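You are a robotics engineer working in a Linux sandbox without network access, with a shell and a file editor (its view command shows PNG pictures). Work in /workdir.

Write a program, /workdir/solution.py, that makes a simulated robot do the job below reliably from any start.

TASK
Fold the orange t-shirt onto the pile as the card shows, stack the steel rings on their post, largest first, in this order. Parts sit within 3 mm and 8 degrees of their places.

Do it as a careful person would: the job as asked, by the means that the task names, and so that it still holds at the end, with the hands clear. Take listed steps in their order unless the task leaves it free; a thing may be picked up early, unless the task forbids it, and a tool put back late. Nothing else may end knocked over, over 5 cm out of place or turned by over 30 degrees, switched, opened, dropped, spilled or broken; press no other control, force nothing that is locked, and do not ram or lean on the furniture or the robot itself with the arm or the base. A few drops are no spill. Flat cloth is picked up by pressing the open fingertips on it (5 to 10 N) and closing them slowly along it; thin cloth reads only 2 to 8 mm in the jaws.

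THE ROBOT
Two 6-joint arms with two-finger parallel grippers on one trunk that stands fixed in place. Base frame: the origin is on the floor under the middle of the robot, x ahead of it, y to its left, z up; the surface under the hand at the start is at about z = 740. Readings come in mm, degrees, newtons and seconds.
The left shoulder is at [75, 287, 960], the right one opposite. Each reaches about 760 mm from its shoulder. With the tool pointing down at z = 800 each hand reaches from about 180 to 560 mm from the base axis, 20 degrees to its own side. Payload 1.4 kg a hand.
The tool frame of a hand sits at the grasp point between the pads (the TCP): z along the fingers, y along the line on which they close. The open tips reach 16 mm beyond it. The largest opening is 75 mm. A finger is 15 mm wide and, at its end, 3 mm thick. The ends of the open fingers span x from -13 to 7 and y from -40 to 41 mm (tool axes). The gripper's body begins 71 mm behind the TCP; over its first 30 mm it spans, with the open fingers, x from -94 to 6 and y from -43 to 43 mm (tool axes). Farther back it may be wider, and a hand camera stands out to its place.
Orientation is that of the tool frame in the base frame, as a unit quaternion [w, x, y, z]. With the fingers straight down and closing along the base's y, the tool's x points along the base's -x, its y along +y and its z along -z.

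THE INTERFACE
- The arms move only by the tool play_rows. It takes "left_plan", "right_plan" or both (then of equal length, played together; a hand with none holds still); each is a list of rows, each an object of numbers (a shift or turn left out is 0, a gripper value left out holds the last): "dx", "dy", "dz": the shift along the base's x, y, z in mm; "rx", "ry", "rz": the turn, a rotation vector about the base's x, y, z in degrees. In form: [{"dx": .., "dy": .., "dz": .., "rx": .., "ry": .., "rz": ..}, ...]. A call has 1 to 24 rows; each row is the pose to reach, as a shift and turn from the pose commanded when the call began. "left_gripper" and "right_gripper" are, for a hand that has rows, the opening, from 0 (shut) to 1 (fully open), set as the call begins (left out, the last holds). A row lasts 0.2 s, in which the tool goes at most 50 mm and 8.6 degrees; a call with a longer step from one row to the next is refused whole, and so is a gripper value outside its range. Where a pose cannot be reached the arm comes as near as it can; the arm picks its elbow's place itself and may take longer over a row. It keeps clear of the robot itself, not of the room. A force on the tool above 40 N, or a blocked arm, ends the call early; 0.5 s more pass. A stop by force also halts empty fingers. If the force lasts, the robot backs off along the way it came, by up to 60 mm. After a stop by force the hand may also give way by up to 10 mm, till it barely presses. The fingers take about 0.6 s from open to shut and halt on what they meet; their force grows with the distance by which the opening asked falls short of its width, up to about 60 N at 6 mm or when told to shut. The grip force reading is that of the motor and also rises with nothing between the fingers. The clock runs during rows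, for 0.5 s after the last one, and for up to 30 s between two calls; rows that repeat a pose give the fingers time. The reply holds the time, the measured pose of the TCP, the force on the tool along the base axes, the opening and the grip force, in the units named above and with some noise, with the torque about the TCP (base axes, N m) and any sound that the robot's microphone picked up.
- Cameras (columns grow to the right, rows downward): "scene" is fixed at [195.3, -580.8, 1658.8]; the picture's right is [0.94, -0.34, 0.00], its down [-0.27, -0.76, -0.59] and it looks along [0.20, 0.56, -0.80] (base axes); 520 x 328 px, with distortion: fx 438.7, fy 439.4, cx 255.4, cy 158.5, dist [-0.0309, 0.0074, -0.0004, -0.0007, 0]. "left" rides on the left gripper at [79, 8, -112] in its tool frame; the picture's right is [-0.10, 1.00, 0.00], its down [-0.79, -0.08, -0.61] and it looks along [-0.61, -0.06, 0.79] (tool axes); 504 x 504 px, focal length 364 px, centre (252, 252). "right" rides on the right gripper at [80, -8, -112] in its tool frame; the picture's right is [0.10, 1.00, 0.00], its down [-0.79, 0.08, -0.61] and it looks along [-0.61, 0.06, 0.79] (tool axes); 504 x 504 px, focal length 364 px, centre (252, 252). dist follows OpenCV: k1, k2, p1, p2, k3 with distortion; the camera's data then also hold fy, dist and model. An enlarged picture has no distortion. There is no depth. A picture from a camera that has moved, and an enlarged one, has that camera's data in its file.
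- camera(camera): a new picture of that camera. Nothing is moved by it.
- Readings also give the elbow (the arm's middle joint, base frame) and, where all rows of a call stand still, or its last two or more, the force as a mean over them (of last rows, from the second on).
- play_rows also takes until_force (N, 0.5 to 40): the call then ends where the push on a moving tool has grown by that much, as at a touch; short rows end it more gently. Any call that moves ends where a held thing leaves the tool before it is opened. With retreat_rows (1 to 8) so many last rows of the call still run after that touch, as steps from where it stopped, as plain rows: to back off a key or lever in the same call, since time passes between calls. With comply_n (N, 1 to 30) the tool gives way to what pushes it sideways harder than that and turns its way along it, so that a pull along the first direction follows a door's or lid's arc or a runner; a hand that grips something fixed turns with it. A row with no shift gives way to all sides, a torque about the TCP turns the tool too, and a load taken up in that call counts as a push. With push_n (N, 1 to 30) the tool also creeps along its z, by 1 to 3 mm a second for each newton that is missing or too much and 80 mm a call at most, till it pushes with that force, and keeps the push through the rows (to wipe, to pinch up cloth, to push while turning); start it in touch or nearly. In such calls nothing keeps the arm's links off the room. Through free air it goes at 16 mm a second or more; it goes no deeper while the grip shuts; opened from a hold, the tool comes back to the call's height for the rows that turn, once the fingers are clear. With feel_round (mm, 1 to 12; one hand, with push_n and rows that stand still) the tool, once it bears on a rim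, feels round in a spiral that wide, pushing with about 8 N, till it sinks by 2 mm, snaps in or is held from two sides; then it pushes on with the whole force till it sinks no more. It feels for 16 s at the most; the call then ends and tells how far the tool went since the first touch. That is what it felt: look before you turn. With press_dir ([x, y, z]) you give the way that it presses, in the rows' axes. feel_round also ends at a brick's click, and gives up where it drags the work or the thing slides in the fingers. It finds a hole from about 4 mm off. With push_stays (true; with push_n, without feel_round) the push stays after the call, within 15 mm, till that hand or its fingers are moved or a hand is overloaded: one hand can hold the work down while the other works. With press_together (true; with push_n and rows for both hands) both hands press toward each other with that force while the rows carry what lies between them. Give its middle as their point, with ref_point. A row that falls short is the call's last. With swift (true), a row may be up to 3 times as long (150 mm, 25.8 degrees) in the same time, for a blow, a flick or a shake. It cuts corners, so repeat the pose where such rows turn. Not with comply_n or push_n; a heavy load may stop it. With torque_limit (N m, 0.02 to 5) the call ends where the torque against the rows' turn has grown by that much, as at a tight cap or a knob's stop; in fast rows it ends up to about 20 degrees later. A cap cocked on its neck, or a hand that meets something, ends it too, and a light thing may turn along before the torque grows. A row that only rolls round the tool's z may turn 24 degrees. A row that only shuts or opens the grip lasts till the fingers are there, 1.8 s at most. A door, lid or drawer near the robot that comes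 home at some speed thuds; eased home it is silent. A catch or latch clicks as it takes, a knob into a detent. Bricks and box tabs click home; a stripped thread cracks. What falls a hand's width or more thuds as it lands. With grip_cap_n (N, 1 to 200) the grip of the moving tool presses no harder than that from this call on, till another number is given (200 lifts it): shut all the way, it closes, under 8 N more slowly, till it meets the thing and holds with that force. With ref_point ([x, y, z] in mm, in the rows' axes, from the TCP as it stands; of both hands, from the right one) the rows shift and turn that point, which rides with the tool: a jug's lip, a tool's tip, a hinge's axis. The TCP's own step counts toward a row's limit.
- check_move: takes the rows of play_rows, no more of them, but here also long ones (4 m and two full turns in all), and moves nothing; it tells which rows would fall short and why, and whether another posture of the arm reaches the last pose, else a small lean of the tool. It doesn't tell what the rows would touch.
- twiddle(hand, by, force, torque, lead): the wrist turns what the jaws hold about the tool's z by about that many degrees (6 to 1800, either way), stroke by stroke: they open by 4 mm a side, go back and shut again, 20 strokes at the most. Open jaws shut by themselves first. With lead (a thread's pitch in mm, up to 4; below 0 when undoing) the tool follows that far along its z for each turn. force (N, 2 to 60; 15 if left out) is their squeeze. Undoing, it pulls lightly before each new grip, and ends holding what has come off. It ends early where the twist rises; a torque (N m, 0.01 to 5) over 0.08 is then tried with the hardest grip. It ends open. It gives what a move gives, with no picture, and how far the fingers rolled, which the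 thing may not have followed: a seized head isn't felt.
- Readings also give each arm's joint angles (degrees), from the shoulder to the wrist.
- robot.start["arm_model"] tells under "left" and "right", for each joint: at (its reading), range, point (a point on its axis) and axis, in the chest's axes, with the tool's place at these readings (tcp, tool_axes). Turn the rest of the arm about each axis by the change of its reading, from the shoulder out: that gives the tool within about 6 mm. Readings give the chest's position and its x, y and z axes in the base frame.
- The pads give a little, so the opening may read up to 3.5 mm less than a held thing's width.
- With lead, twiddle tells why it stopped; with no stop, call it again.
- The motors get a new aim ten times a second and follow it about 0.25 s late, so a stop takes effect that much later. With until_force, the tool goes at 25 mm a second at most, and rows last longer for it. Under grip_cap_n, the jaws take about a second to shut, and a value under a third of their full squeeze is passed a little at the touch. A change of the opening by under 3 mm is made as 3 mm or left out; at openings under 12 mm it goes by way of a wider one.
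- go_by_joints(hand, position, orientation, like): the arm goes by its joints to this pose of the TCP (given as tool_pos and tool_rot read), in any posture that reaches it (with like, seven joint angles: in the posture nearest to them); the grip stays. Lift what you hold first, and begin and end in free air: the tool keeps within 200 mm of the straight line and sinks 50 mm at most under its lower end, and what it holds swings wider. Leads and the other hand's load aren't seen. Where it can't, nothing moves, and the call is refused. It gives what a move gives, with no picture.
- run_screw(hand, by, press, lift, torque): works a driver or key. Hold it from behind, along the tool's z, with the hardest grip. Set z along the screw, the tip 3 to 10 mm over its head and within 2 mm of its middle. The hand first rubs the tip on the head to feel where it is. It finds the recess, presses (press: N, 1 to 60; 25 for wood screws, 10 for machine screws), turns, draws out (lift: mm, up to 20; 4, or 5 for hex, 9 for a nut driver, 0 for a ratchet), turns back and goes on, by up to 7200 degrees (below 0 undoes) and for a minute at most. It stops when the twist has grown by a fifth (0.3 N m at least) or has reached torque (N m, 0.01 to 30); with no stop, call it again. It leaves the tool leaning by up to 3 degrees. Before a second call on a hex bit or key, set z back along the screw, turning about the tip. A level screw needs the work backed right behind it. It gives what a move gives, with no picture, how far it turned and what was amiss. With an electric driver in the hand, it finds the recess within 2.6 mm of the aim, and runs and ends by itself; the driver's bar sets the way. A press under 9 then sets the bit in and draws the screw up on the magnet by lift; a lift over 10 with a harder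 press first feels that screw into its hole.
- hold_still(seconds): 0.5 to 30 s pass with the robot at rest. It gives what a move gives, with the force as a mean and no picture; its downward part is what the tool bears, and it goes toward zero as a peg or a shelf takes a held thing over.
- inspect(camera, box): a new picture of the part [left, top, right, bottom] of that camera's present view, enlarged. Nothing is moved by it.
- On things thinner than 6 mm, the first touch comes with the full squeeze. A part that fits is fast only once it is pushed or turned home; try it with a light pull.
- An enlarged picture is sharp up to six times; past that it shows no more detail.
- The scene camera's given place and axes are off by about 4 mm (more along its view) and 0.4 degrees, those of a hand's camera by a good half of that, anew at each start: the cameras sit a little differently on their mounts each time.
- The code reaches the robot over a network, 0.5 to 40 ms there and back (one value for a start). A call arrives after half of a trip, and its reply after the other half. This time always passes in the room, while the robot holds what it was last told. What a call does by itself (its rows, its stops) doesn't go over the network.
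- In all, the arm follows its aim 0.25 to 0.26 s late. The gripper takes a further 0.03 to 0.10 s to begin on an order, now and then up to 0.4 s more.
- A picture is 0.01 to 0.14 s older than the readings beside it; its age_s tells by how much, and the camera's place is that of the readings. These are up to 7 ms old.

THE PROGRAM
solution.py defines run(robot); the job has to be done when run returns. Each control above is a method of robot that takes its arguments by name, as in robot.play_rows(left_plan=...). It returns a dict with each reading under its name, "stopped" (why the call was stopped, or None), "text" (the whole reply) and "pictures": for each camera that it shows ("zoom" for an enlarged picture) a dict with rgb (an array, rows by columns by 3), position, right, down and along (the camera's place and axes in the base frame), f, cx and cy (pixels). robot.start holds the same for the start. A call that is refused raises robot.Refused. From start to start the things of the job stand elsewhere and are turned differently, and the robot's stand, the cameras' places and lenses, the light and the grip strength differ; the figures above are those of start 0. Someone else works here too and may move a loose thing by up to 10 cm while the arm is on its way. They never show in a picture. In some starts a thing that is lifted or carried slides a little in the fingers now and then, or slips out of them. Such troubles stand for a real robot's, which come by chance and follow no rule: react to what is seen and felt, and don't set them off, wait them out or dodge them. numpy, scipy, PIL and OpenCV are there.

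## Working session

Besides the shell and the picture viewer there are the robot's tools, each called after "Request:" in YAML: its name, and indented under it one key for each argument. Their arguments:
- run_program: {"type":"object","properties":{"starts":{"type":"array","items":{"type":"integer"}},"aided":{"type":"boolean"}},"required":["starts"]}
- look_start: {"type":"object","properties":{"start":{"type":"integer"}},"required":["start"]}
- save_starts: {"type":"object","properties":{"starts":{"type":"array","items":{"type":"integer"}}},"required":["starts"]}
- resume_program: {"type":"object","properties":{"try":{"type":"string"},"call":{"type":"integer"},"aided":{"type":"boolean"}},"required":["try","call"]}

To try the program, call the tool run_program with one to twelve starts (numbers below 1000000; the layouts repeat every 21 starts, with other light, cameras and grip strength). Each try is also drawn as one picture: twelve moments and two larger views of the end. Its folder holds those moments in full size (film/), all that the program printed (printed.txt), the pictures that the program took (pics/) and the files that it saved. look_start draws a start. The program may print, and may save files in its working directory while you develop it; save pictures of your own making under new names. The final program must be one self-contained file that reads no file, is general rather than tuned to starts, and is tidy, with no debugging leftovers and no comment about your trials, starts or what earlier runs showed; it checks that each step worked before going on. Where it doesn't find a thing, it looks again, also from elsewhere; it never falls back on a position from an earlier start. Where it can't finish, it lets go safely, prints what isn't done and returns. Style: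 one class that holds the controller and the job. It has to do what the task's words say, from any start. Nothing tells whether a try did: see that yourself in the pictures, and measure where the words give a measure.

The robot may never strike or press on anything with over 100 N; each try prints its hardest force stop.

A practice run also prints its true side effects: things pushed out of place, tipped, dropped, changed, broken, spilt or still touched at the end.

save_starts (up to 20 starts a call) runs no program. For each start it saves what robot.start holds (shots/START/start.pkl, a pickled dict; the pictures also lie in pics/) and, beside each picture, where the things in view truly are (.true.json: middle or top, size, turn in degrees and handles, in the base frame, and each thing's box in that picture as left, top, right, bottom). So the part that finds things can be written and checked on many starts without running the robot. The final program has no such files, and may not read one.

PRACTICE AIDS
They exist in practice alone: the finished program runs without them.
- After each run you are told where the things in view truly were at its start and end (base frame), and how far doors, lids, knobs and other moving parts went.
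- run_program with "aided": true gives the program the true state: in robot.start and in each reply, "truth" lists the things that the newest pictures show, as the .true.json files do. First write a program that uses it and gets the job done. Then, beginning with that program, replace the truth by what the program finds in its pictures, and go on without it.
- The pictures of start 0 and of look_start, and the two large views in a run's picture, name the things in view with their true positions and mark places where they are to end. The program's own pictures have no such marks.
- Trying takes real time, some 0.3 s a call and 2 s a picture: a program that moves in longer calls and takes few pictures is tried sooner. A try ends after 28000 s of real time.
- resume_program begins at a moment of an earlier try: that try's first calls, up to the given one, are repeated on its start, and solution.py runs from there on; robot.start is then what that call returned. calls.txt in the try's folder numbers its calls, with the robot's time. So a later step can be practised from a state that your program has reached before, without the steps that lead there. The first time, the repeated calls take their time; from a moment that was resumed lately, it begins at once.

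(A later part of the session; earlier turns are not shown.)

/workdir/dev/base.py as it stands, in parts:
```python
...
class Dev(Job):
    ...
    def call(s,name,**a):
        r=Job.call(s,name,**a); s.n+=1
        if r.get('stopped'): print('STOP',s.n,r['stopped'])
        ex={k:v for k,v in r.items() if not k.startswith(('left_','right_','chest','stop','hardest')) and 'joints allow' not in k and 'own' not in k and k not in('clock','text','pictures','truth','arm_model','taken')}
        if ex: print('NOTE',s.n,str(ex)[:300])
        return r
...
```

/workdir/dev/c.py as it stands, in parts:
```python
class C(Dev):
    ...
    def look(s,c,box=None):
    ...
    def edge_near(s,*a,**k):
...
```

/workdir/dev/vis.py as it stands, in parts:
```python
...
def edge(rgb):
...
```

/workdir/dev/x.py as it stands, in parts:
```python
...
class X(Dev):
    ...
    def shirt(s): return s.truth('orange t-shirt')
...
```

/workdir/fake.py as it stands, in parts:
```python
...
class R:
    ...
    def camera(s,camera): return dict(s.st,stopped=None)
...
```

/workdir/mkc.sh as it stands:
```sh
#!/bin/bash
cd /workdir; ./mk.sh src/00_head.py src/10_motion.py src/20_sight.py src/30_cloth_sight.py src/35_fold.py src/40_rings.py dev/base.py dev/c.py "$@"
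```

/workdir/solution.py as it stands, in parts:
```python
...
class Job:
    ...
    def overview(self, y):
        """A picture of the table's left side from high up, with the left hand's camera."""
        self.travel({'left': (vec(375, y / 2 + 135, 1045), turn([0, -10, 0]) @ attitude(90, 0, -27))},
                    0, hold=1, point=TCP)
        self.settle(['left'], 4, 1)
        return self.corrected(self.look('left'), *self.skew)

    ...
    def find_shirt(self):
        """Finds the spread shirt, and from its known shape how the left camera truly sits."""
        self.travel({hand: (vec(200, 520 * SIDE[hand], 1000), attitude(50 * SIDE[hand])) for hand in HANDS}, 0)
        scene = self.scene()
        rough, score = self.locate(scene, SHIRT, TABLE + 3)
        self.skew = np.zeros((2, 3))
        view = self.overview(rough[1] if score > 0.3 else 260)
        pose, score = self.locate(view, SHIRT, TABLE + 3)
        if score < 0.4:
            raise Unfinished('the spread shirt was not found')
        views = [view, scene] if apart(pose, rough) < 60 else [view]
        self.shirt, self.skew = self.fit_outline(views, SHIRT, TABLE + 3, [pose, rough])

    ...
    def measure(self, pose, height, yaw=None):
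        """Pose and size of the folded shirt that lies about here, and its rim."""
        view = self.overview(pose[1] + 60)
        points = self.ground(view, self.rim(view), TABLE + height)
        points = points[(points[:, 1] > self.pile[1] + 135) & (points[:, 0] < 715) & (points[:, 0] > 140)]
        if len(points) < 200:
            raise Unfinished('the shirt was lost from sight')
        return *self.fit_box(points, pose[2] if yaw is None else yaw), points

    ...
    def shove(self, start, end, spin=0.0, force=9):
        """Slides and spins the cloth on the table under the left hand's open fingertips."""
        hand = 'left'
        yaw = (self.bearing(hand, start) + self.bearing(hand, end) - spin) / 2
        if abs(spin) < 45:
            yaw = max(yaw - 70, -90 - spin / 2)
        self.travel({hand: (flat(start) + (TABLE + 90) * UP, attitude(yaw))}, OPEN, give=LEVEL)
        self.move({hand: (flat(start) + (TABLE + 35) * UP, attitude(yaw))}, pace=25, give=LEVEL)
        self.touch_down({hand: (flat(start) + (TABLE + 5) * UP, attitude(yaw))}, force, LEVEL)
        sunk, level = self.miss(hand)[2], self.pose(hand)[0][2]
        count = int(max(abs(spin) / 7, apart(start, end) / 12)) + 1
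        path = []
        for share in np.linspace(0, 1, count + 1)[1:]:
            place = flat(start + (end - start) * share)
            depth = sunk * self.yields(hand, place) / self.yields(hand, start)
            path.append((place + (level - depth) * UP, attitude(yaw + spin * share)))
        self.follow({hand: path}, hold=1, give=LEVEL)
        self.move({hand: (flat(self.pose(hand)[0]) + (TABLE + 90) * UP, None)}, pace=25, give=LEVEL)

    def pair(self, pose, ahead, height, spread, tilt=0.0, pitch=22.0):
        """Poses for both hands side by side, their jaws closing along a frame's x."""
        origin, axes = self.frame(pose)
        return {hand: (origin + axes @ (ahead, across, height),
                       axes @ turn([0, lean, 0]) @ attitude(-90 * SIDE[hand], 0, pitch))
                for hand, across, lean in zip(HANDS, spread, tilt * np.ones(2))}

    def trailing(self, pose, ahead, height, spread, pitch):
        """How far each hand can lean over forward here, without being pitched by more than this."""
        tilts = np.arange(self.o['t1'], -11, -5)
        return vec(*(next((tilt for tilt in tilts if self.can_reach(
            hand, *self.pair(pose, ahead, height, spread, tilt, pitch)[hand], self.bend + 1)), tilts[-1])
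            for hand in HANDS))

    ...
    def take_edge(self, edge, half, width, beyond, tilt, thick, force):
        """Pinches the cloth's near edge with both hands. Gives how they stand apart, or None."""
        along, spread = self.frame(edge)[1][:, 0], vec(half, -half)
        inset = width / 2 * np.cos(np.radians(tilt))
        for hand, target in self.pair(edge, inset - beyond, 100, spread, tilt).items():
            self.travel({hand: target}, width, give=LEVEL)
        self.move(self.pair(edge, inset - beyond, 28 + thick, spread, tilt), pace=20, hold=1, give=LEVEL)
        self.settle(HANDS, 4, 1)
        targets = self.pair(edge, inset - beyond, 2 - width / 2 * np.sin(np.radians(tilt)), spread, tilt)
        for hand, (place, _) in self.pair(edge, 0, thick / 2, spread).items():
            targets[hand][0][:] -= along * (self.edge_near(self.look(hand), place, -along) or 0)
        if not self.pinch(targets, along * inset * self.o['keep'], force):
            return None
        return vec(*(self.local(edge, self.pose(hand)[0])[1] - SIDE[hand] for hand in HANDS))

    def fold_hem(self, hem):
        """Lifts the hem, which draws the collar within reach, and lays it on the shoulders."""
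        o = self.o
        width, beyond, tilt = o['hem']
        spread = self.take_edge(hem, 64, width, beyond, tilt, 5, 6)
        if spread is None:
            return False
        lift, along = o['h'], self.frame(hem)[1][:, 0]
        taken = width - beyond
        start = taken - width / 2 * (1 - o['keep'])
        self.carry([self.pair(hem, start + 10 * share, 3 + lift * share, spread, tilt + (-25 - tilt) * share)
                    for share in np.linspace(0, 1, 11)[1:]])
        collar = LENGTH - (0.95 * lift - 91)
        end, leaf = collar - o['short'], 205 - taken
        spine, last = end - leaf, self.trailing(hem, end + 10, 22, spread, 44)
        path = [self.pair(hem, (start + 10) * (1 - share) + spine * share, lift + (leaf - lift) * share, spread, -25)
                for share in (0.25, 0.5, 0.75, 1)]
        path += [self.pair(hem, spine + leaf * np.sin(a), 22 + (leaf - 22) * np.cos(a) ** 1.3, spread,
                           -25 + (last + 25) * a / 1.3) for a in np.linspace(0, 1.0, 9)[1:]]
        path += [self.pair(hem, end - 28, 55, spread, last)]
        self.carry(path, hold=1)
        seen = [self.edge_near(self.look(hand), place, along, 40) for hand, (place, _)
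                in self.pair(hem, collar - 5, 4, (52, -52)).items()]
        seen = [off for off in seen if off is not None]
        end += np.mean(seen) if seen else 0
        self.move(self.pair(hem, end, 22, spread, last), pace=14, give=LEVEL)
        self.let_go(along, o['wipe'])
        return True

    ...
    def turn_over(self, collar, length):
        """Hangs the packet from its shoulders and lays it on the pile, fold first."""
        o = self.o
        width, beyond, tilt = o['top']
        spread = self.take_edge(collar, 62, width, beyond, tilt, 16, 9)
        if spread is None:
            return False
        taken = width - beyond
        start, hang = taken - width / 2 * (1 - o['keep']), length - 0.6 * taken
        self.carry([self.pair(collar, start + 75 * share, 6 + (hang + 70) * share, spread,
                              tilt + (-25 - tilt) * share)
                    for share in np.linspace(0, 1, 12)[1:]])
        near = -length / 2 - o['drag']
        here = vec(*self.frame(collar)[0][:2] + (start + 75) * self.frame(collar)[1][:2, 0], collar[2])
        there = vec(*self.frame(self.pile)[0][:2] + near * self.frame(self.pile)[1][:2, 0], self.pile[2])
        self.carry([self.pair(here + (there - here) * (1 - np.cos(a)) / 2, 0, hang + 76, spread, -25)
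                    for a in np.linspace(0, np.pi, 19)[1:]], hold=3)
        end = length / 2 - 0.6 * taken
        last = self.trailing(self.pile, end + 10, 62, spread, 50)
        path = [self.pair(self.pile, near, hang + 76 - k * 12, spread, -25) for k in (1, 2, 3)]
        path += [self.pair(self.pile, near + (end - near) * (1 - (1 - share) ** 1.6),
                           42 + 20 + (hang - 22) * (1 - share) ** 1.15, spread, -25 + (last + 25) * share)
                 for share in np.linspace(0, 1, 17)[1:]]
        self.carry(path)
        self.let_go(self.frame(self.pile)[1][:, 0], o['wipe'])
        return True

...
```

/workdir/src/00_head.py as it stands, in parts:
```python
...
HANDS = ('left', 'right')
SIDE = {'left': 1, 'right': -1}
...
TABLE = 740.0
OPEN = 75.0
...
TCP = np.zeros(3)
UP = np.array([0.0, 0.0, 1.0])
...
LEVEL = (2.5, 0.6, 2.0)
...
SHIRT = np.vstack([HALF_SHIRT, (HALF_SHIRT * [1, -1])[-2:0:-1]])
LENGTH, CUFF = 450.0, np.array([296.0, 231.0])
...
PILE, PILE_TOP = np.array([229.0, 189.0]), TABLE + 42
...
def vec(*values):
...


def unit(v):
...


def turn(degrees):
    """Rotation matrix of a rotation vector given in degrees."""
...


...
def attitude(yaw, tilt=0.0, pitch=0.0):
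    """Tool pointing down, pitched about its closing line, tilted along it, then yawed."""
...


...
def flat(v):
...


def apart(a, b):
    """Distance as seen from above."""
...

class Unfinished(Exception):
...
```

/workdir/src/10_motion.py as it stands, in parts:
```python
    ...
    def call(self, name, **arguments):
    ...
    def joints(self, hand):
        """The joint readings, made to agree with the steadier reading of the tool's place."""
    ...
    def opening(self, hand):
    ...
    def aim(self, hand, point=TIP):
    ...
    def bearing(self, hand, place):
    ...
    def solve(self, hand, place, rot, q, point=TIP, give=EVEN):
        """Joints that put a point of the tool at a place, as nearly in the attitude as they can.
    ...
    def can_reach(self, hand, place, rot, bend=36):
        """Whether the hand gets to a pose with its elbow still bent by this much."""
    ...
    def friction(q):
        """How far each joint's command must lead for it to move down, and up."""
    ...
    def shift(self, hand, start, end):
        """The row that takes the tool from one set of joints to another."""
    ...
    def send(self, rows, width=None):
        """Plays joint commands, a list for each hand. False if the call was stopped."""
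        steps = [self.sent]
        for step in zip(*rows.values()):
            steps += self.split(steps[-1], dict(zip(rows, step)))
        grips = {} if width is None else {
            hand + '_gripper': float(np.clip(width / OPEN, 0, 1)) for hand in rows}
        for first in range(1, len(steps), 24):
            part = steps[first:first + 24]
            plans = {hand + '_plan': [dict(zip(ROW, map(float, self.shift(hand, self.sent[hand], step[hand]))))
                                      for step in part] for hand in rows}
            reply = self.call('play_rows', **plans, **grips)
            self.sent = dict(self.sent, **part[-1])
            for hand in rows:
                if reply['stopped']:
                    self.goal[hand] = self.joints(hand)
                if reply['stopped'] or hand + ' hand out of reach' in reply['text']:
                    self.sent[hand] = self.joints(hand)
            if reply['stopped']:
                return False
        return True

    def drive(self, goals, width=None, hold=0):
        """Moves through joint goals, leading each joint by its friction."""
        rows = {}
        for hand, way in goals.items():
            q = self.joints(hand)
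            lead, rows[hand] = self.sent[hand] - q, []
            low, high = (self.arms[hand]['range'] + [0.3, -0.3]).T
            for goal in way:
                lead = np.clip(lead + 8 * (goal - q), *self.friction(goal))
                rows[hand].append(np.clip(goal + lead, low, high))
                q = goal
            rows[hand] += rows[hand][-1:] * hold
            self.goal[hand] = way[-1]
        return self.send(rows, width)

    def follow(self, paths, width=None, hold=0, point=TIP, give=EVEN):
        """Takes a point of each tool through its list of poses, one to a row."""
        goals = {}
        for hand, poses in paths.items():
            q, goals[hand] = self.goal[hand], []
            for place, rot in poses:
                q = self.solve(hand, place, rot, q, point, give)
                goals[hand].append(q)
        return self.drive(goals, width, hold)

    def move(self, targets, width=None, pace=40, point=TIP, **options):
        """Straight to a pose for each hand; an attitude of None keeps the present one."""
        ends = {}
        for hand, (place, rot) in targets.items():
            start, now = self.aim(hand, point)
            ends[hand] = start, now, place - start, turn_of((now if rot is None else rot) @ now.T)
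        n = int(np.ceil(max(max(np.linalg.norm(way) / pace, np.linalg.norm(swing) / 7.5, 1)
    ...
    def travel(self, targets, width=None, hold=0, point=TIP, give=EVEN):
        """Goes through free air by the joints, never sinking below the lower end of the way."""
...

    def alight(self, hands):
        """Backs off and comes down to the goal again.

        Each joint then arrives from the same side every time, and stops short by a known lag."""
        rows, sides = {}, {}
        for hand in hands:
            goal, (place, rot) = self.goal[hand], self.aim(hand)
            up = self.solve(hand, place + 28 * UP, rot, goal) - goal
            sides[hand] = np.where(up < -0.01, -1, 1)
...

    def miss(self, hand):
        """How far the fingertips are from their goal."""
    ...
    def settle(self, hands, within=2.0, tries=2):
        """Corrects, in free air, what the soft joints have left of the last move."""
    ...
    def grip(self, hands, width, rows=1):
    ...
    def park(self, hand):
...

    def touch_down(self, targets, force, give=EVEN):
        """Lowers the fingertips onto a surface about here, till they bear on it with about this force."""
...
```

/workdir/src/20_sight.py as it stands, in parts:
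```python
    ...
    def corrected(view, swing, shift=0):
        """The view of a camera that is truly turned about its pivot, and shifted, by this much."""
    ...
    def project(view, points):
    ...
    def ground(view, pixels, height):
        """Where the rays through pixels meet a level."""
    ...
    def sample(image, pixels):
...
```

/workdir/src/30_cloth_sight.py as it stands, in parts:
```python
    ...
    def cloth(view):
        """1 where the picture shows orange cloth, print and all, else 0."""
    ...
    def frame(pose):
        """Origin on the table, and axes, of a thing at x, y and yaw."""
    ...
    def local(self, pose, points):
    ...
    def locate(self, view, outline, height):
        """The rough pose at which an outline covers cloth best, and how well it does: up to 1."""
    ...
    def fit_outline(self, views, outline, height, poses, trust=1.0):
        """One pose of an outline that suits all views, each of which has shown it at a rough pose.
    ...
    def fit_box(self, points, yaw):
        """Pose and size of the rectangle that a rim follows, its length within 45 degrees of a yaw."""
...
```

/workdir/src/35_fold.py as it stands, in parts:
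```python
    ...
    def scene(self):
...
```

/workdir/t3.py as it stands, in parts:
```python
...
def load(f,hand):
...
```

```bash
cd /workdir && python3 - <<'E'
import json,glob,numpy as np
for n in range(20):
    th={}
    for f in glob.glob(f'shots/{n}/**/*.true.json',recursive=True):
        for t in json.load(open(f))['things']: th[(t['name'],t.get('centre',t.get('top'))[2])]=t
    if n==0: print(sorted({k[0] for k in th}))
    sh=[t for t in th.values() if t['name']=='orange t-shirt']; o=np.mean(sh[0]['own_corners'][:2],0)[:2].astype(int) if sh else None
    p=max([t for t in th.values() if t['name'].startswith('folded')],key=lambda t:t['centre'][2],default=None)
    post=[t.get('centre',t.get('top'))[:2] for t in th.values() if 'post' in t['name'] or 'stand' in t['name'] or 'peg' in t['name']]
    rings=[t['centre'][:2] for t in th.values() if 'ring' in t['name'] and 'post' not in t['name']]
    sc=json.load(open(glob.glob(f'shots/{n}/pics/*scene.json')[0]))
    print(n,'hem',o,'pile',p and (p['centre'],p['yaw']+90),'post',post[:1],'maxy',max(rings,key=lambda r:r[1],default=None),'minx',min(rings,default=None),'cam',np.int32(sc['position']))
E
grep -h "^pile" runs/019_*/log.txt | tr '\n' ' '
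```

```text
['brown carton', 'brown carton back bottom flap', 'brown carton front bottom flap', 'brown carton front top flap', 'brown carton left bottom flap', 'brown carton left top flap', 'brown carton left wall', 'folded orange t-shirt', 'gauge block box', 'large ballast ring', 'load cell box', 'medium ballast ring', 'orange t-shirt', 'probe box', 'small ballast ring', 'tiny ballast ring']
0 hem [183 293] pile ([288.0, -175.0, 771.0], 3.0) post [] maxy [569.0, -41.0] minx [487.0, -257.0] cam [ 195 -580 1658]
1 hem [180 276] pile ([292.0, -92.0, 771.0], -1.0) post [] maxy [479.0, 4.0] minx [479.0, 4.0] cam [ 184 -581 1632]
2 hem [186 268] pile None post [] maxy [403.0, 33.0] minx [403.0, 33.0] cam [  43 -470 1673]
3 hem [191 280] pile ([300.0, -141.0, 771.0], 0.0) post [] maxy [558.0, -43.0] minx [483.0, -242.0] cam [-326 1120 1783]
4 hem [215 162] pile ([341.0, -236.0, 771.0], 3.0) post [] maxy [640.0, -117.0] minx [530.0, -280.0] cam [ 302 -784 1529]
5 hem [226 308] pile ([285.0, -98.0, 771.0], 2.0) post [] maxy [602.0, -74.0] minx [480.0, -180.0] cam [ 219  572 1509]
6 hem [217 316] pile ([292.0, -121.0, 771.0], 2.0) post [] maxy [566.0, -89.0] minx [485.0, -200.0] cam [  49  643 1898]
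7 hem [190 254] pile ([287.0, -106.0, 771.0], 2.0) post [] maxy [477.0, 11.0] minx [400.0, -273.0] cam [-562 -929 1789]
8 hem [179 278] pile ([297.0, -151.0, 771.0], 0.0) post [] maxy [623.0, 83.0] minx [494.0, -263.0] cam [  97  -41 2133]
9 hem [180 244] pile ([289.0, -177.0, 771.0], 5.0) post [] maxy [598.0, -114.0] minx [488.0, -303.0] cam [ 181 -649 1632]
10 hem [189 264] pile None post [] maxy [414.0, 36.0] minx [414.0, 36.0] cam [ 233 -673 1583]
11 hem [193 212] pile ([293.0, -240.0, 771.0], 2.0) post [] maxy [591.0, -194.0] minx [491.0, -247.0] cam [  124 -1017  1593]
12 hem [187 294] pile ([284.0, -126.0, 771.0], 0.0) post [] maxy [600.0, -14.0] minx [494.0, -150.0] cam [  80 -179 2112]
13 hem [191 240] pile ([295.0, -171.0, 771.0], 1.0) post [] maxy [605.0, -102.0] minx [471.0, -325.0] cam [   48 -1340  1788]
14 hem [178 206] pile ([290.0, -202.0, 771.0], 1.0) post [] maxy [552.0, -105.0] minx [530.0, -307.0] cam [ 169 -613 1655]
15 hem [180 251] pile ([290.0, -198.0, 771.0], 3.0) post [] maxy [603.0, -135.0] minx [493.0, -220.0] cam [ 168  638 1359]
16 hem [203 244] pile ([297.0, -204.0, 771.0], 1.0) post [] maxy [595.0, -79.0] minx [538.0, -285.0] cam [ 177 -564 1658]
17 hem [191 229] pile ([295.0, -155.0, 771.0], -4.0) post [] maxy [510.0, -52.0] minx [510.0, -52.0] cam [  57  754 1721]
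18 hem [197 309] pile ([295.0, -117.0, 771.0], -6.0) post [] maxy [490.0, 4.0] minx [490.0, 4.0] cam [ -62 -900 1580]
19 hem [184 198] pile ([305.0, -255.0, 771.0], 6.0) post [] maxy [658.0, -5.0] minx [490.0, -411.0] cam [ 162  490 1471]
pile [ 288. -175.    3.] pile [ 341. -236.    3.] pile [285. -98.   2.] pile [ 292. -121.    2.] pile [ 297. -151.    0.] pile [ 290. -202.    1.] pile [ 305. -255.    6.] pile [292. -92.  -1.] pile [ 288. -162.    4.] pile [ 287. -106.    2.] pile [ 293. -240.    2.] pile [ 297. -204.    1.] 
```

```bash
cd /workdir && cp -r src src_019 && python3 - <<'E'
import re
p='src/10_motion.py'; s=open(p).read()
old=s[s.index("            reply = self.call('play_rows', **plans, **grips)"):s.index("    def drive(")]
new='''            reply = self.call('play_rows', **plans, **grips)
            self.sent = dict(self.sent, **part[-1])
            if reply['stopped'] or 'hand out of reach' in reply['text']:
                for hand in rows:
                    q = self.goal[hand] = self.joints(hand)
                    self.sent[hand] = q if reply['stopped'] else q + np.clip(self.sent[hand] - q, *self.friction(q))
                return False
        return True

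'''
s=s.replace(old,new)
old=s[s.index("        self.drive(goals, width, hold)\n        astray"):s.index("    def alight(")]
new='''        self.drive(goals, width, hold)
        astray = [hand for hand, (_, end) in ends.items()
                  if np.linalg.norm(self.shift(hand, self.joints(hand), end)[:3]) > 12]
        for hand in astray:
            self.sent[hand] = self.sent[hand] - self.goal[hand] + self.joints(hand)
        return not astray or self.drive({hand: [ends[hand][1]] for hand in astray}, width, hold)

'''
s=s.replace(old,new)
old=s[s.index("    def touch_down("):]
new='''    def touch_down(self, targets, force):
        """Lowers the fingertips onto a surface about here, till they bear on it with about this force."""
        yields = {hand: max(2.5, force * self.yields(hand, place)) for hand, (place, _) in targets.items()}
        self.move({hand: (place + 12 * UP, rot) for hand, (place, rot) in targets.items()}, pace=20, give=LEVEL)
        aims = {}
        for hand, (place, rot) in targets.items():
            outward = unit(flat(place - self.arms[hand]['points'][0]))
            aims[hand] = place - 0.5 * max(yields[hand] - 5, 0) * outward - min(yields[hand], 2 * yields[hand] - 9) * UP
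        self.move({hand: (aims[hand], rot) for hand, (_, rot) in targets.items()}, pace=8, hold=1, give=LEVEL)
        for _ in range(4):
            extra = {hand: yields[hand] - self.miss(hand)[2] for hand in targets}
            off = [hand for hand in targets if not -5 < extra[hand] < 0.3 * yields[hand]]
            for hand in off:
                place = self.aim(hand)[0] - np.clip(extra[hand] + 1, -8, 6) * UP
                self.goal[hand] = self.solve(hand, place, targets[hand][1], self.goal[hand], give=LEVEL)
            if not off or not self.drive({hand: [self.goal[hand]] for hand in off}, hold=1):
                break
'''
s=s.replace(old,new); open(p,'w').write(s)
E
cat > src/35_fold.py <<'E'

    # ---------------------------------------------------------- folding

    def overview(self, y):
        """A picture of the table's left side from high up, with the left hand's camera."""
        self.travel({'left': (vec(375, y, 1045), turn([0, -10, 0]) @ attitude(90, 0, -27))}, 0, hold=1, point=TCP)
        self.settle(['left'], 4, 1)
        return self.corrected(self.look('left'), *self.skew)

    def scene(self):
        rows, columns = self.robot.start['pictures']['scene']['rgb'].shape[:2]
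        return self.look('scene', (0, 0, columns, rows))

    def find_shirt(self):
        """Finds the spread shirt, and from its known shape how the left camera truly sits."""
        self.travel({hand: (vec(200, 520 * SIDE[hand], 1000), attitude(50 * SIDE[hand])) for hand in HANDS}, 0)
        scene = self.scene()
        rough, score = self.locate(scene, SHIRT, TABLE + 3)
        self.skew = np.zeros((2, 3))
        view = self.overview(rough[1] / 2 + 125 if score > 0.3 else 250)
        pose, score = self.locate(view, SHIRT, TABLE + 3)
        if score < 0.4:
            raise Unfinished('the spread shirt was not found')
        views = [view, scene] if apart(pose, rough) < 60 else [view]
        self.shirt, self.skew = self.fit_outline(views, SHIRT, TABLE + 3, [pose, rough])

    def follow_shirt(self):
        view = self.overview(self.shirt[1] / 2 + 125)
        self.shirt = self.fit_outline([view], SHIRT, TABLE + 3, [self.shirt], 30)[0]
        return view

    def measure(self, pose, height, aside, yaw=None):
        """Pose and size of the folded shirt that lies about here, and its rim."""
        view = self.overview(pose[1] + aside)
        points = self.ground(view, self.rim(view), TABLE + height)
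        points = points[(points[:, 1] > self.pile[1] + 135) & (points[:, 0] < 715) & (points[:, 0] > 140)]
        if len(points) < 200:
            raise Unfinished('the shirt was lost from sight')
        return *self.fit_box(points, pose[2] if yaw is None else yaw), points

    def pinch(self, targets, width, slide, force, steps=1):
        """Presses the open fingertips on the cloth and shuts them in steps, sliding along by so much."""
        self.touch_down(targets, force)
        starts = {hand: self.aim(hand)[0] for hand in targets}
        for step in range(1, steps + 1):
            self.follow({hand: [(starts[hand] + slide * step / steps, rot)] * (1 + (step == steps))
                         for hand, (_, rot) in targets.items()}, width * (1 - step / steps), give=LEVEL)
        if max(self.opening(hand) for hand in targets) > 10:
            self.grip(targets, 0, 2)
        return all(self.opening(hand) > 0.8 for hand in targets)

    def turn_in(self, side, edge, slant, fold, lean, arch, bulge, level):
        """Pinches an edge of the spread shirt, which faces the hem by a slant, and lays it over a fold."""
        hand, width = 'left', 30
        origin, axes = self.frame(self.shirt)
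        along, out = axes[:, 0], side * axes[:, 1]
        cos, sin = np.cos(np.radians(slant)), np.sin(np.radians(slant))
        border, beyond, onward = origin + edge[0] * along + edge[1] * out, cos * out - sin * along, -cos * out - sin * along

        def rot(share):
            return turn(along * side * lean * share) @ attitude(self.shirt[2] + side * slant * (1 - 2 * share))

        place = border - beyond * (2 + width / 2)
        self.travel({hand: (place + 85 * UP, rot(0))}, width, give=LEVEL)
        self.move({hand: (place + 26 * UP, rot(0))}, pace=20, hold=1, give=LEVEL)
        self.settle([hand], 4, 1)
        place += beyond * (self.edge_near(self.look(hand), border + 3 * UP, beyond, half=30) or 0)
        if not self.pinch({hand: (place + UP, rot(0))}, width, -beyond * width / 2, 5):
            return False
        start, reach = place - beyond * width / 2, edge[1] - cos * (2 + width) - fold
        end = origin + (edge[0] + sin * (18 + width)) * along + (fold - reach + 3) * out
        path = []
        for share in np.linspace(0, 1, 6 + int(reach / 10))[1:]:
            rise, way = np.sin(np.pi * share), (1 - np.cos(np.pi * share)) / 2
            path.append((start + (end - start) * way - bulge * rise ** 2 * along
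                         + (2 + (level - 2) * way + arch * rise) * UP, rot(share)))
        self.follow({hand: path}, give=LEVEL)
        held = self.opening(hand) > 0.8
        self.let_go([hand], onward, 24, 55)
        return held

    def fold_side(self, side):
        o = self.o
        if o['flap']:
            self.turn_in(side, (o['flap'], 166.5), 0, o['ef'], 25, 32, 0, 12)
        return self.turn_in(side, CUFF, 29, o['e'], o['lean'], o['arch'], o['bulge'], 16 + 3 * side)

    def let_go(self, hands, onward, width, wipe):
        """Opens the jaws and draws them away low, so that the trailing finger smooths out the pinch."""
        self.grip(hands, width)
        ways = [onward * wipe * k / 4 + UP * k for k in (1, 2, 3)] + [onward * wipe + 12 * UP]
        ways += [ways[-1] + UP * rise for rise in (25, 65)]
        self.follow({hand: [(self.aim(hand)[0] + way, self.aim(hand)[1]) for way in ways] for hand in hands},
                    give=(1.2, 1.2, 2))

    def shove(self, start, end, spin=0.0, force=9):
        """Slides and spins the cloth on the table under the left hand's open fingertips."""
        hand = 'left'
        yaw = (self.bearing(hand, start) + self.bearing(hand, end) - spin) / 2
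        if abs(spin) < 45:
            yaw = max(yaw - 70, -90 - spin / 2)
        self.travel({hand: (flat(start) + (TABLE + 90) * UP, attitude(yaw))}, OPEN, give=LEVEL)
        self.touch_down({hand: (flat(start) + (TABLE + 5) * UP, attitude(yaw))}, force)
        sunk, level = self.miss(hand)[2], self.pose(hand)[0][2]
        count = int(max(abs(spin) / 8, apart(start, end) / 14)) + 1
        path = []
        for share in np.linspace(0, 1, count + 1)[1:]:
            place = flat(start + (end - start) * share)
            depth = sunk * self.yields(hand, place) / self.yields(hand, start)
            path.append((place + (level - depth) * UP, attitude(yaw + spin * share)))
        self.follow({hand: path}, hold=1, give=LEVEL)
        self.move({hand: (flat(self.pose(hand)[0]) + (TABLE + 90) * UP, None)}, pace=30, give=LEVEL)

    def pair(self, pose, ahead, height, spread, tilt=0.0, pitch=27.0):
        """Poses for both hands side by side, their jaws closing along a frame's x."""
        origin, axes = self.frame(pose)
        return {hand: (origin + axes @ (ahead, across, height),
                       axes @ turn([0, lean, 0]) @ attitude(-90 * SIDE[hand], 0, pitch))
                for hand, across, lean in zip(HANDS, spread, tilt * np.ones(2))}

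    def trailing(self, pose, ahead, height, spread, pitch):
        """How far each hand can lean over forward here, without being pitched by more than this."""
        tilts = np.arange(self.o['t1'], -11, -5)
        return vec(*(next((tilt for tilt in tilts if self.can_reach(
            hand, *self.pair(pose, ahead, height, spread, tilt, pitch)[hand], self.bend + 1)), tilts[-1])
            for hand in HANDS))

    def carry(self, pairs, **options):
        return self.follow({hand: [pair[hand] for pair in pairs] for hand in HANDS}, give=LEVEL, **options)

    def take_edge(self, edge, half, width, beyond, tilt, thick, force, steps):
        """Pinches the cloth's near edge with both hands. Gives how they stand apart, or None."""
        along, spread = self.frame(edge)[1][:, 0], vec(half, -half)
        inset = width / 2 * np.cos(np.radians(tilt))
        for hand, target in self.pair(edge, inset - beyond, 100, spread, tilt).items():
            self.travel({hand: target}, width, give=LEVEL)
        self.move(self.pair(edge, inset - beyond, 28 + thick, spread, tilt), pace=20, hold=1, give=LEVEL)
        self.settle(HANDS, 4, 1)
        targets = self.pair(edge, inset - beyond, 2 - width / 2 * np.sin(np.radians(tilt)), spread, tilt)
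        for hand, (place, _) in self.pair(edge, 0, thick / 2, spread).items():
            targets[hand][0][:] -= along * (self.edge_near(self.look(hand), place, -along) or 0)
        if not self.pinch(targets, width, along * inset, force, steps):
            return None
        return vec(*(self.local(edge, self.pose(hand)[0])[1] + 2 * SIDE[hand] for hand in HANDS))

    def farthest(self, hand, pose, height):
        """How far along a frame's x the cloth on this hand's side reaches, as its camera shows it."""
        view = self.look(hand)
        points = self.local(pose, self.ground(view, self.rim(view), TABLE + height))
        points = points[(np.abs(points[:, 0]) < 50) & (np.abs(points[:, 1] - 45 * SIDE[hand]) < 55)]
        return np.percentile(points[:, 0], 97) if len(points) > 40 else None

    def fold_hem(self, hem):
        """Lifts the hem, which draws the collar within reach, and lays it on the shoulders."""
        o = self.o
        width, beyond, tilt = o['hem']
        spread = self.take_edge(hem, 66, width, beyond, tilt, 5, 6, 2)
        if spread is None:
            return False
        lift, along, taken = o['h'], self.frame(hem)[1][:, 0], width - beyond
        self.carry([self.pair(hem, taken + 10 * share, 3 + lift * share, spread, tilt + (-25 - tilt) * share)
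                    for share in np.linspace(0, 1, 11)[1:]])
        collar = LENGTH - (0.95 * lift - 91)
        end, leaf = collar - o['short'] - taken, 205 - taken
        spine, last = end - leaf, self.trailing(hem, end + 25, 22, spread, 44)
        path = [self.pair(hem, (taken + 10) * (1 - share) + spine * share, lift + (leaf - lift) * share, spread, -25)
                for share in (0.25, 0.5, 0.75, 1)]
        path += [self.pair(hem, spine + leaf * np.sin(a), 22 + (leaf - 22) * np.cos(a) ** 1.3, spread,
                           -25 + (last + 25) * a / 1.3) for a in np.linspace(0, 1.0, 9)[1:]]
        path += [self.pair(hem, end - 20, 50, spread, last)]
        self.carry(path, hold=1)
        seen = [self.farthest(hand, self.ahead(hem, collar), 3) for hand in HANDS]
        seen = [off for off in seen if off is not None]
        end += np.mean(seen) if seen else 0
        self.move(self.pair(hem, end, 20, spread, last), pace=14, give=LEVEL)
        self.let_go(HANDS, along, 30, 58)
        return True

    def left_behind(self, hand, edge, reach):
        """What share of the table under a lifted hand is still covered with cloth."""
        view, (origin, axes) = self.look(hand), self.frame(edge)
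        along, across = np.meshgrid(np.arange(4, reach, 2), np.arange(35, 80, 2) * SIDE[hand])
        points = origin + np.dstack([along, across, 5 + 0 * along]) @ axes.T
        return self.sample(self.cloth(view), self.project(view, points)).mean()

    def turn_over(self, collar, length):
        """Hangs the packet from its shoulders and lays it on the pile, fold first."""
        o = self.o
        width, beyond, tilt = o['top']
        spread = self.take_edge(collar, 64, width, beyond, tilt, 16, o['force'], 3)
        if spread is None:
            return False
        taken = width - beyond
        hang = length - taken
        self.carry([self.pair(collar, taken + 15 * k, 6 + 22 * k, spread, tilt) for k in (1, 2, 3)], hold=1)
        left = [self.left_behind(hand, collar, 30) for hand in HANDS]
        self.carry([self.pair(collar, taken + 45 + 45 * share, 72 + (hang + 14) * share, spread,
                              tilt + (-25 - tilt) * share) for share in np.linspace(0, 1, 8)[1:]])
        near = -length / 2 - o['drag']
        here, there = self.ahead(collar, taken + 90), self.ahead(self.pile, near)
        self.carry([self.pair(here + (there - here) * (1 - np.cos(a)) / 2, 0, hang + 86, spread, -25)
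                    for a in np.linspace(0, np.pi, 19)[1:]], hold=3)
        end = PILE[0] / 2 - taken + o['over']
        last = self.trailing(self.pile, end + 30, 62, spread, 50)
        path = [self.pair(self.pile, near, hang + 86 - k * 14, spread, -25) for k in (1, 2, 3)]
        path += [self.pair(self.pile, near + (end - near) * (1 - (1 - share) ** 1.6),
                           42 + o['low'] + (hang + 2 - o['low']) * (1 - share) ** 1.15, spread, -25 + (last + 25) * share)
                 for share in np.linspace(0, 1, 17)[1:]]
        self.carry(path)
        self.let_go(HANDS, self.frame(self.pile)[1][:, 0], o['open'], taken + 28)
        return True

    def ahead(self, pose, distance):
        return pose + distance * vec(*self.frame(pose)[1][:2, 0], 0)

    def fold_shirt(self):
        self.bend = 52
        self.find_shirt()
        for side in (-1, 1):
            for _ in range(3):
                if self.fold_side(side):
                    break
                self.follow_shirt()
            if side < 0:
                self.follow_shirt()
        strip, size, _ = self.measure(self.ahead(self.shirt, LENGTH / 2), 5, 5)
        hem = self.ahead(strip, -size[0] / 2)
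        way = vec(228 - hem[0], max(-75, min(140 - hem[1], 0)), 0)
        press = self.frame(self.ahead(hem, 228))[0]
        self.shove(press, press + way)
        strip, size, _ = self.measure(strip + way, 5, 5)
        self.fold_hem(self.ahead(strip, -size[0] / 2))
        self.park('right')
        packet, size, _ = self.measure(strip, 10, 35)
        for tried in range(3):
            spin = -1.15 * packet[2] if tried else 192 * np.sign(packet[2]) - packet[2]
            place = vec(255 + size[0] / 2, 215, TABLE)
            if tried and abs(packet[2]) < 10 and -10 < packet[0] - place[0] < 30:
                break
            self.shove(self.frame(packet)[0], place, spin, 12)
            packet, size, rim = self.measure(place, 10, 35, 0)
        ends = np.percentile(self.local(packet, rim)[:, 0], (2, 95))
        self.turn_over(self.ahead(packet, ends[0] + 5), ends[1] - ends[0])
        self.bend = 35
E
grep -n "touch_down" src/40_rings.py; sed -n 150,330p src/40_rings.py
```

```text
194:            self.touch_down({hand: (self.tips_for(centre, lean, rot), rot)}, 2)
223:        self.touch_down({hand: (place, rot)}, 2)
                options.append((grasp[1] + 10 * (hand == 'left') + 5 * max(12 - grasp[0], 0), hand, *grasp[1:]))
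            if options and options[0][0] < 10:
                break
        if not options:
            raise Unfinished('a ring lies out of reach')
        return min(options, key=lambda option: option[0])[1:]

    def ring_near(self, hand, size, centre, span):
        """The ring of this size that lies on the table about here, as the hand's camera sees it."""
        steps = np.linspace(-span, span, 2 * span // 3 * 2 + 1)
        guesses = flat(centre) + [(x, y, TABLE + THICK / 2) for x in steps for y in steps]
        found, _, share = self.fit_ring(self.look(hand), size, guesses, vec(6, 6, 5, 4, 4))
        return found if share > 0.5 and abs(found[2] - TABLE - THICK / 2) < 26 else None

    def rise(self, hand):
        self.move({hand: (flat(self.aim(hand)[0]) + CARRY * UP, None)}, pace=25)

    def holds(self, hand, size):
        return abs(self.opening(hand) - size + 1.5) < 3.5

    @staticmethod
    def tips_for(centre, lean, rot, height=0):
        """Where the fingertips hold a ring on the table, or the place this high on their way to it."""
        low = flat(centre + rot @ (TIP - (-4 + 0.12 * lean, 0, 12))) + (TABLE + 0.17 * lean) * UP
        return low + rot[:, 2] * height / rot[2, 2]

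    def pick_ring(self, ring):
        """Takes a ring off the table, looking at it on the way down. Gives the hand and its lean."""
        size = ring['size']
        for _ in range(3):
            hand, lean, rot = self.best_grasp(ring)
            self.park('right' if hand == 'left' else 'left')
            self.travel({hand: (self.tips_for(ring['centre'], lean, rot, CARRY - TABLE), rot)},
                        min(size + 22, OPEN), hold=1)
            centre = self.ring_near(hand, size, ring['centre'], 45)
            if centre is None:
                return None
            ring['centre'] = centre
            if self.can_reach(hand, self.tips_for(centre, lean, rot), rot):
                break
        self.move({hand: (self.tips_for(centre, lean, rot, 32), rot)}, pace=25, hold=1)
        self.settle([hand], 5, 1)
        centre = self.ring_near(hand, size, centre, 18)
        if centre is not None:
            self.touch_down({hand: (self.tips_for(centre, lean, rot), rot)}, 2)
            self.grip([hand], 0, 2)
            if not self.holds(hand, size):
                self.grip([hand], min(size + 22, OPEN), 2)
        self.rise(hand)
        return (hand, lean) if self.holds(hand, size) else None

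    def bring_near(self, ring, hand, lean):
        """Puts the held ring down left of the pile, where the right hand can take it upright."""
        size = ring['size']
        tops = [(other['centre'], TABLE + THICK) for other in self.loose if other['size'] != size]
        clutter = np.array([flat(centre) + (x, y, top) for centre, top in tops + [(self.plate[0], TALL)]
                            for x in (-30, 0, 30) for y in (-30, 0, 30)])
        spots = [vec(x, self.pile[1] + y, TABLE + THICK / 2)
                 for x in range(280, 440, 30) for y in range(165, 320, 30)]
        for spot in sorted(spots, key=lambda spot: apart(spot, self.plate[0])):
            if apart(clutter, spot).min() < 60:
                continue
            down = self.grasp_for(hand, spot, size, clutter, [lean])
            up = self.grasp_for('right', spot, size, clutter, [0], 56)
            if down and up and min(down[0], up[0]) > 12:
                break
        else:
            raise Unfinished('no free place to take a ring afresh')
        place, rot = self.tips_for(spot, lean, down[2]), down[2]
        self.travel({hand: (flat(place) + CARRY * UP, rot)})
        if not self.holds(hand, size):
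            return False
        self.move({hand: (place + 25 * UP, rot)}, pace=25)
        self.touch_down({hand: (place, rot)}, 2)
        self.grip([hand], min(size + 22, OPEN), 2)
        self.rise(hand)
        ring.update(centre=spot, clutter=clutter - flat(spot))
        return True

    def sight_post(self):
        """Finds the post from close by, in the attitude in which the rings will go onto it."""
        foot, angle = self.plate
        grasps = (self.grasp_for('right', foot, RINGS[0], np.zeros((0, 3)), [0], bend) for bend in (56, 48, 36))
        rot = next(filter(None, grasps), (0, 0, attitude(self.bearing('right', foot))))[2]
        self.travel({'right': (flat(foot) + CARRY * UP, rot)}, OPEN, hold=1)
        foot, angle = self.rough_plate(self.look('right')) or self.plate
        self.move({'right': (foot + (POST + 14) * UP, rot)}, pace=25, hold=1)
        view = self.look('right', CLOSE_UP)
        foot, angle = self.rough_plate(view) or (foot, angle)
        foot, axes, share = self.fit_plate(view, foot, turn([0, 0, angle]), 4)
        self.rise('right')
        if share < 0.6:
            raise Unfinished('the post was not found')
        self.plate, self.post = (foot, angle), (foot, axes, rot)

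    def sight_hole(self, size):
        """The lower mouth of the held ring's hole in the tool, the way from it to the post's top,
        and the ring's tilt against the plate."""
        view = self.look('right', CLOSE_UP)
        tcp, rot = self.pose('right', point=TCP)
        foot, axes, plate_share = self.fit_plate(view, *self.post[:2], 1.5)
        guesses = tcp + [(x, y, z) for x in range(-22, 12) for y in range(-4, 5) for z in range(0, 26)] @ rot.T
        centre, tilt, ring_share = self.fit_ring(view, size, guesses, vec(4, 4, 4, 5, 5))
        if min(plate_share, ring_share) < 0.4:
            return None
        normal = turn([*tilt, 0])[:, 2]
        mouth = centre - normal * THICK / 2
        level = turn(np.degrees(np.cross(axes[:, 2], UP)))
        self.post = foot, axes, self.post[2]
        return ((mouth - tcp) @ rot, level @ (foot + POST * axes[:, 2] - mouth),
                np.degrees(np.cross(normal, axes[:, 2])))

    def line_up(self, size, rot):
        """Brings the held ring's hole just over the post, by sight. Gives the gap that is left."""
        hand, mouth = 'right', vec(-5, 0, 18)
        self.move({hand: (self.post[0] + (POST + 18) * UP, rot)}, pace=20, point=mouth, hold=1)
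        for tried in range(8):
            seen = self.sight_hole(size) if self.holds(hand, size) else None
            if seen is None:
                return None
            mouth, way, tilt = seen
            if tried and -11 < way[2] and np.hypot(*way[:2]) < 1 + 0.15 * tried:
                return -way[2]
            if not tried and np.linalg.norm(tilt) > 3:
                rot = turn(tilt * min(1, 10 / np.linalg.norm(tilt))) @ rot
            place = self.pose(hand, point=mouth)[0] + way + (6 if tried else 8) * UP
            self.goal[hand] = self.solve(hand, place, rot, self.goal[hand], mouth)
            self.alight([hand])
        return None

    def thread_ring(self, size, seat):
        """Lowers the held ring over the post and leaves it at its seat."""
        hand, (foot, _, rot) = 'right', self.post
        self.travel({hand: (flat(foot) + CARRY * UP, rot)})
        for _ in range(4):
            gap = self.line_up(size, rot) if self.holds(hand, size) else None
            if gap is not None:
                self.nudge(hand, -(gap + 18) * UP)
                seen = self.sight_hole(size) if self.holds(hand, size) else None
                if seen is not None and seen[1][2] > 7 and np.hypot(*seen[1][:2]) < 3.5:
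                    self.nudge(hand, flat(seen[1]) - max(POST - seat - seen[1][2], 1) * UP, 8)
                    self.grip([hand], min(size + 16, OPEN), 2)
            self.rise(hand)
            if not self.holds(hand, size):
                break

    def is_stacked(self, size, seat):
        """Whether a ring of this size lies level on the post at its seat."""
        foot, axes, rot = self.post
        self.move({'right': (foot + (POST + 28) * UP, rot)}, OPEN, hold=1)
        view = self.look('right', CLOSE_UP)
        foot, axes, _ = self.fit_plate(view, foot, axes, 1.5)
        place = foot + (seat + THICK / 2) * axes[:, 2]
        guesses = place + [(x, y, 0) for x in range(-3, 4) for y in range(-3, 4)]
        centre, _, share = self.fit_ring(view, size, guesses, vec(3, 3, 3, 3, 3))
        self.rise('right')
        return share > 0.45 and np.linalg.norm(centre - place) < 6

    def stack_ring(self, size, seat):
        def promise(ring):
            return ring['score'] - 0.3 * sum(apart(ring['centre'], place) < 30 for place in self.missed)

        ring = max((ring for ring in self.loose if ring['size'] == size), key=promise, default=None)
        if ring is None:
            return False
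        self.missed.append(ring['centre'])
        for _ in range(3):
            grasp = self.pick_ring(ring)
            if grasp is None:
                return False
            if grasp == ('right', 0):
                self.thread_ring(size, seat)
                if not self.holds('right', size):
                    return self.is_stacked(size, seat)
            if not self.bring_near(ring, *grasp):
                return False
        return False

    def stack_rings(self):
        viewpoints = [[(400, -80), (400, -260)], [(430, -170), (370, 0), (380, -330)]]
        for tried in range(2):
```

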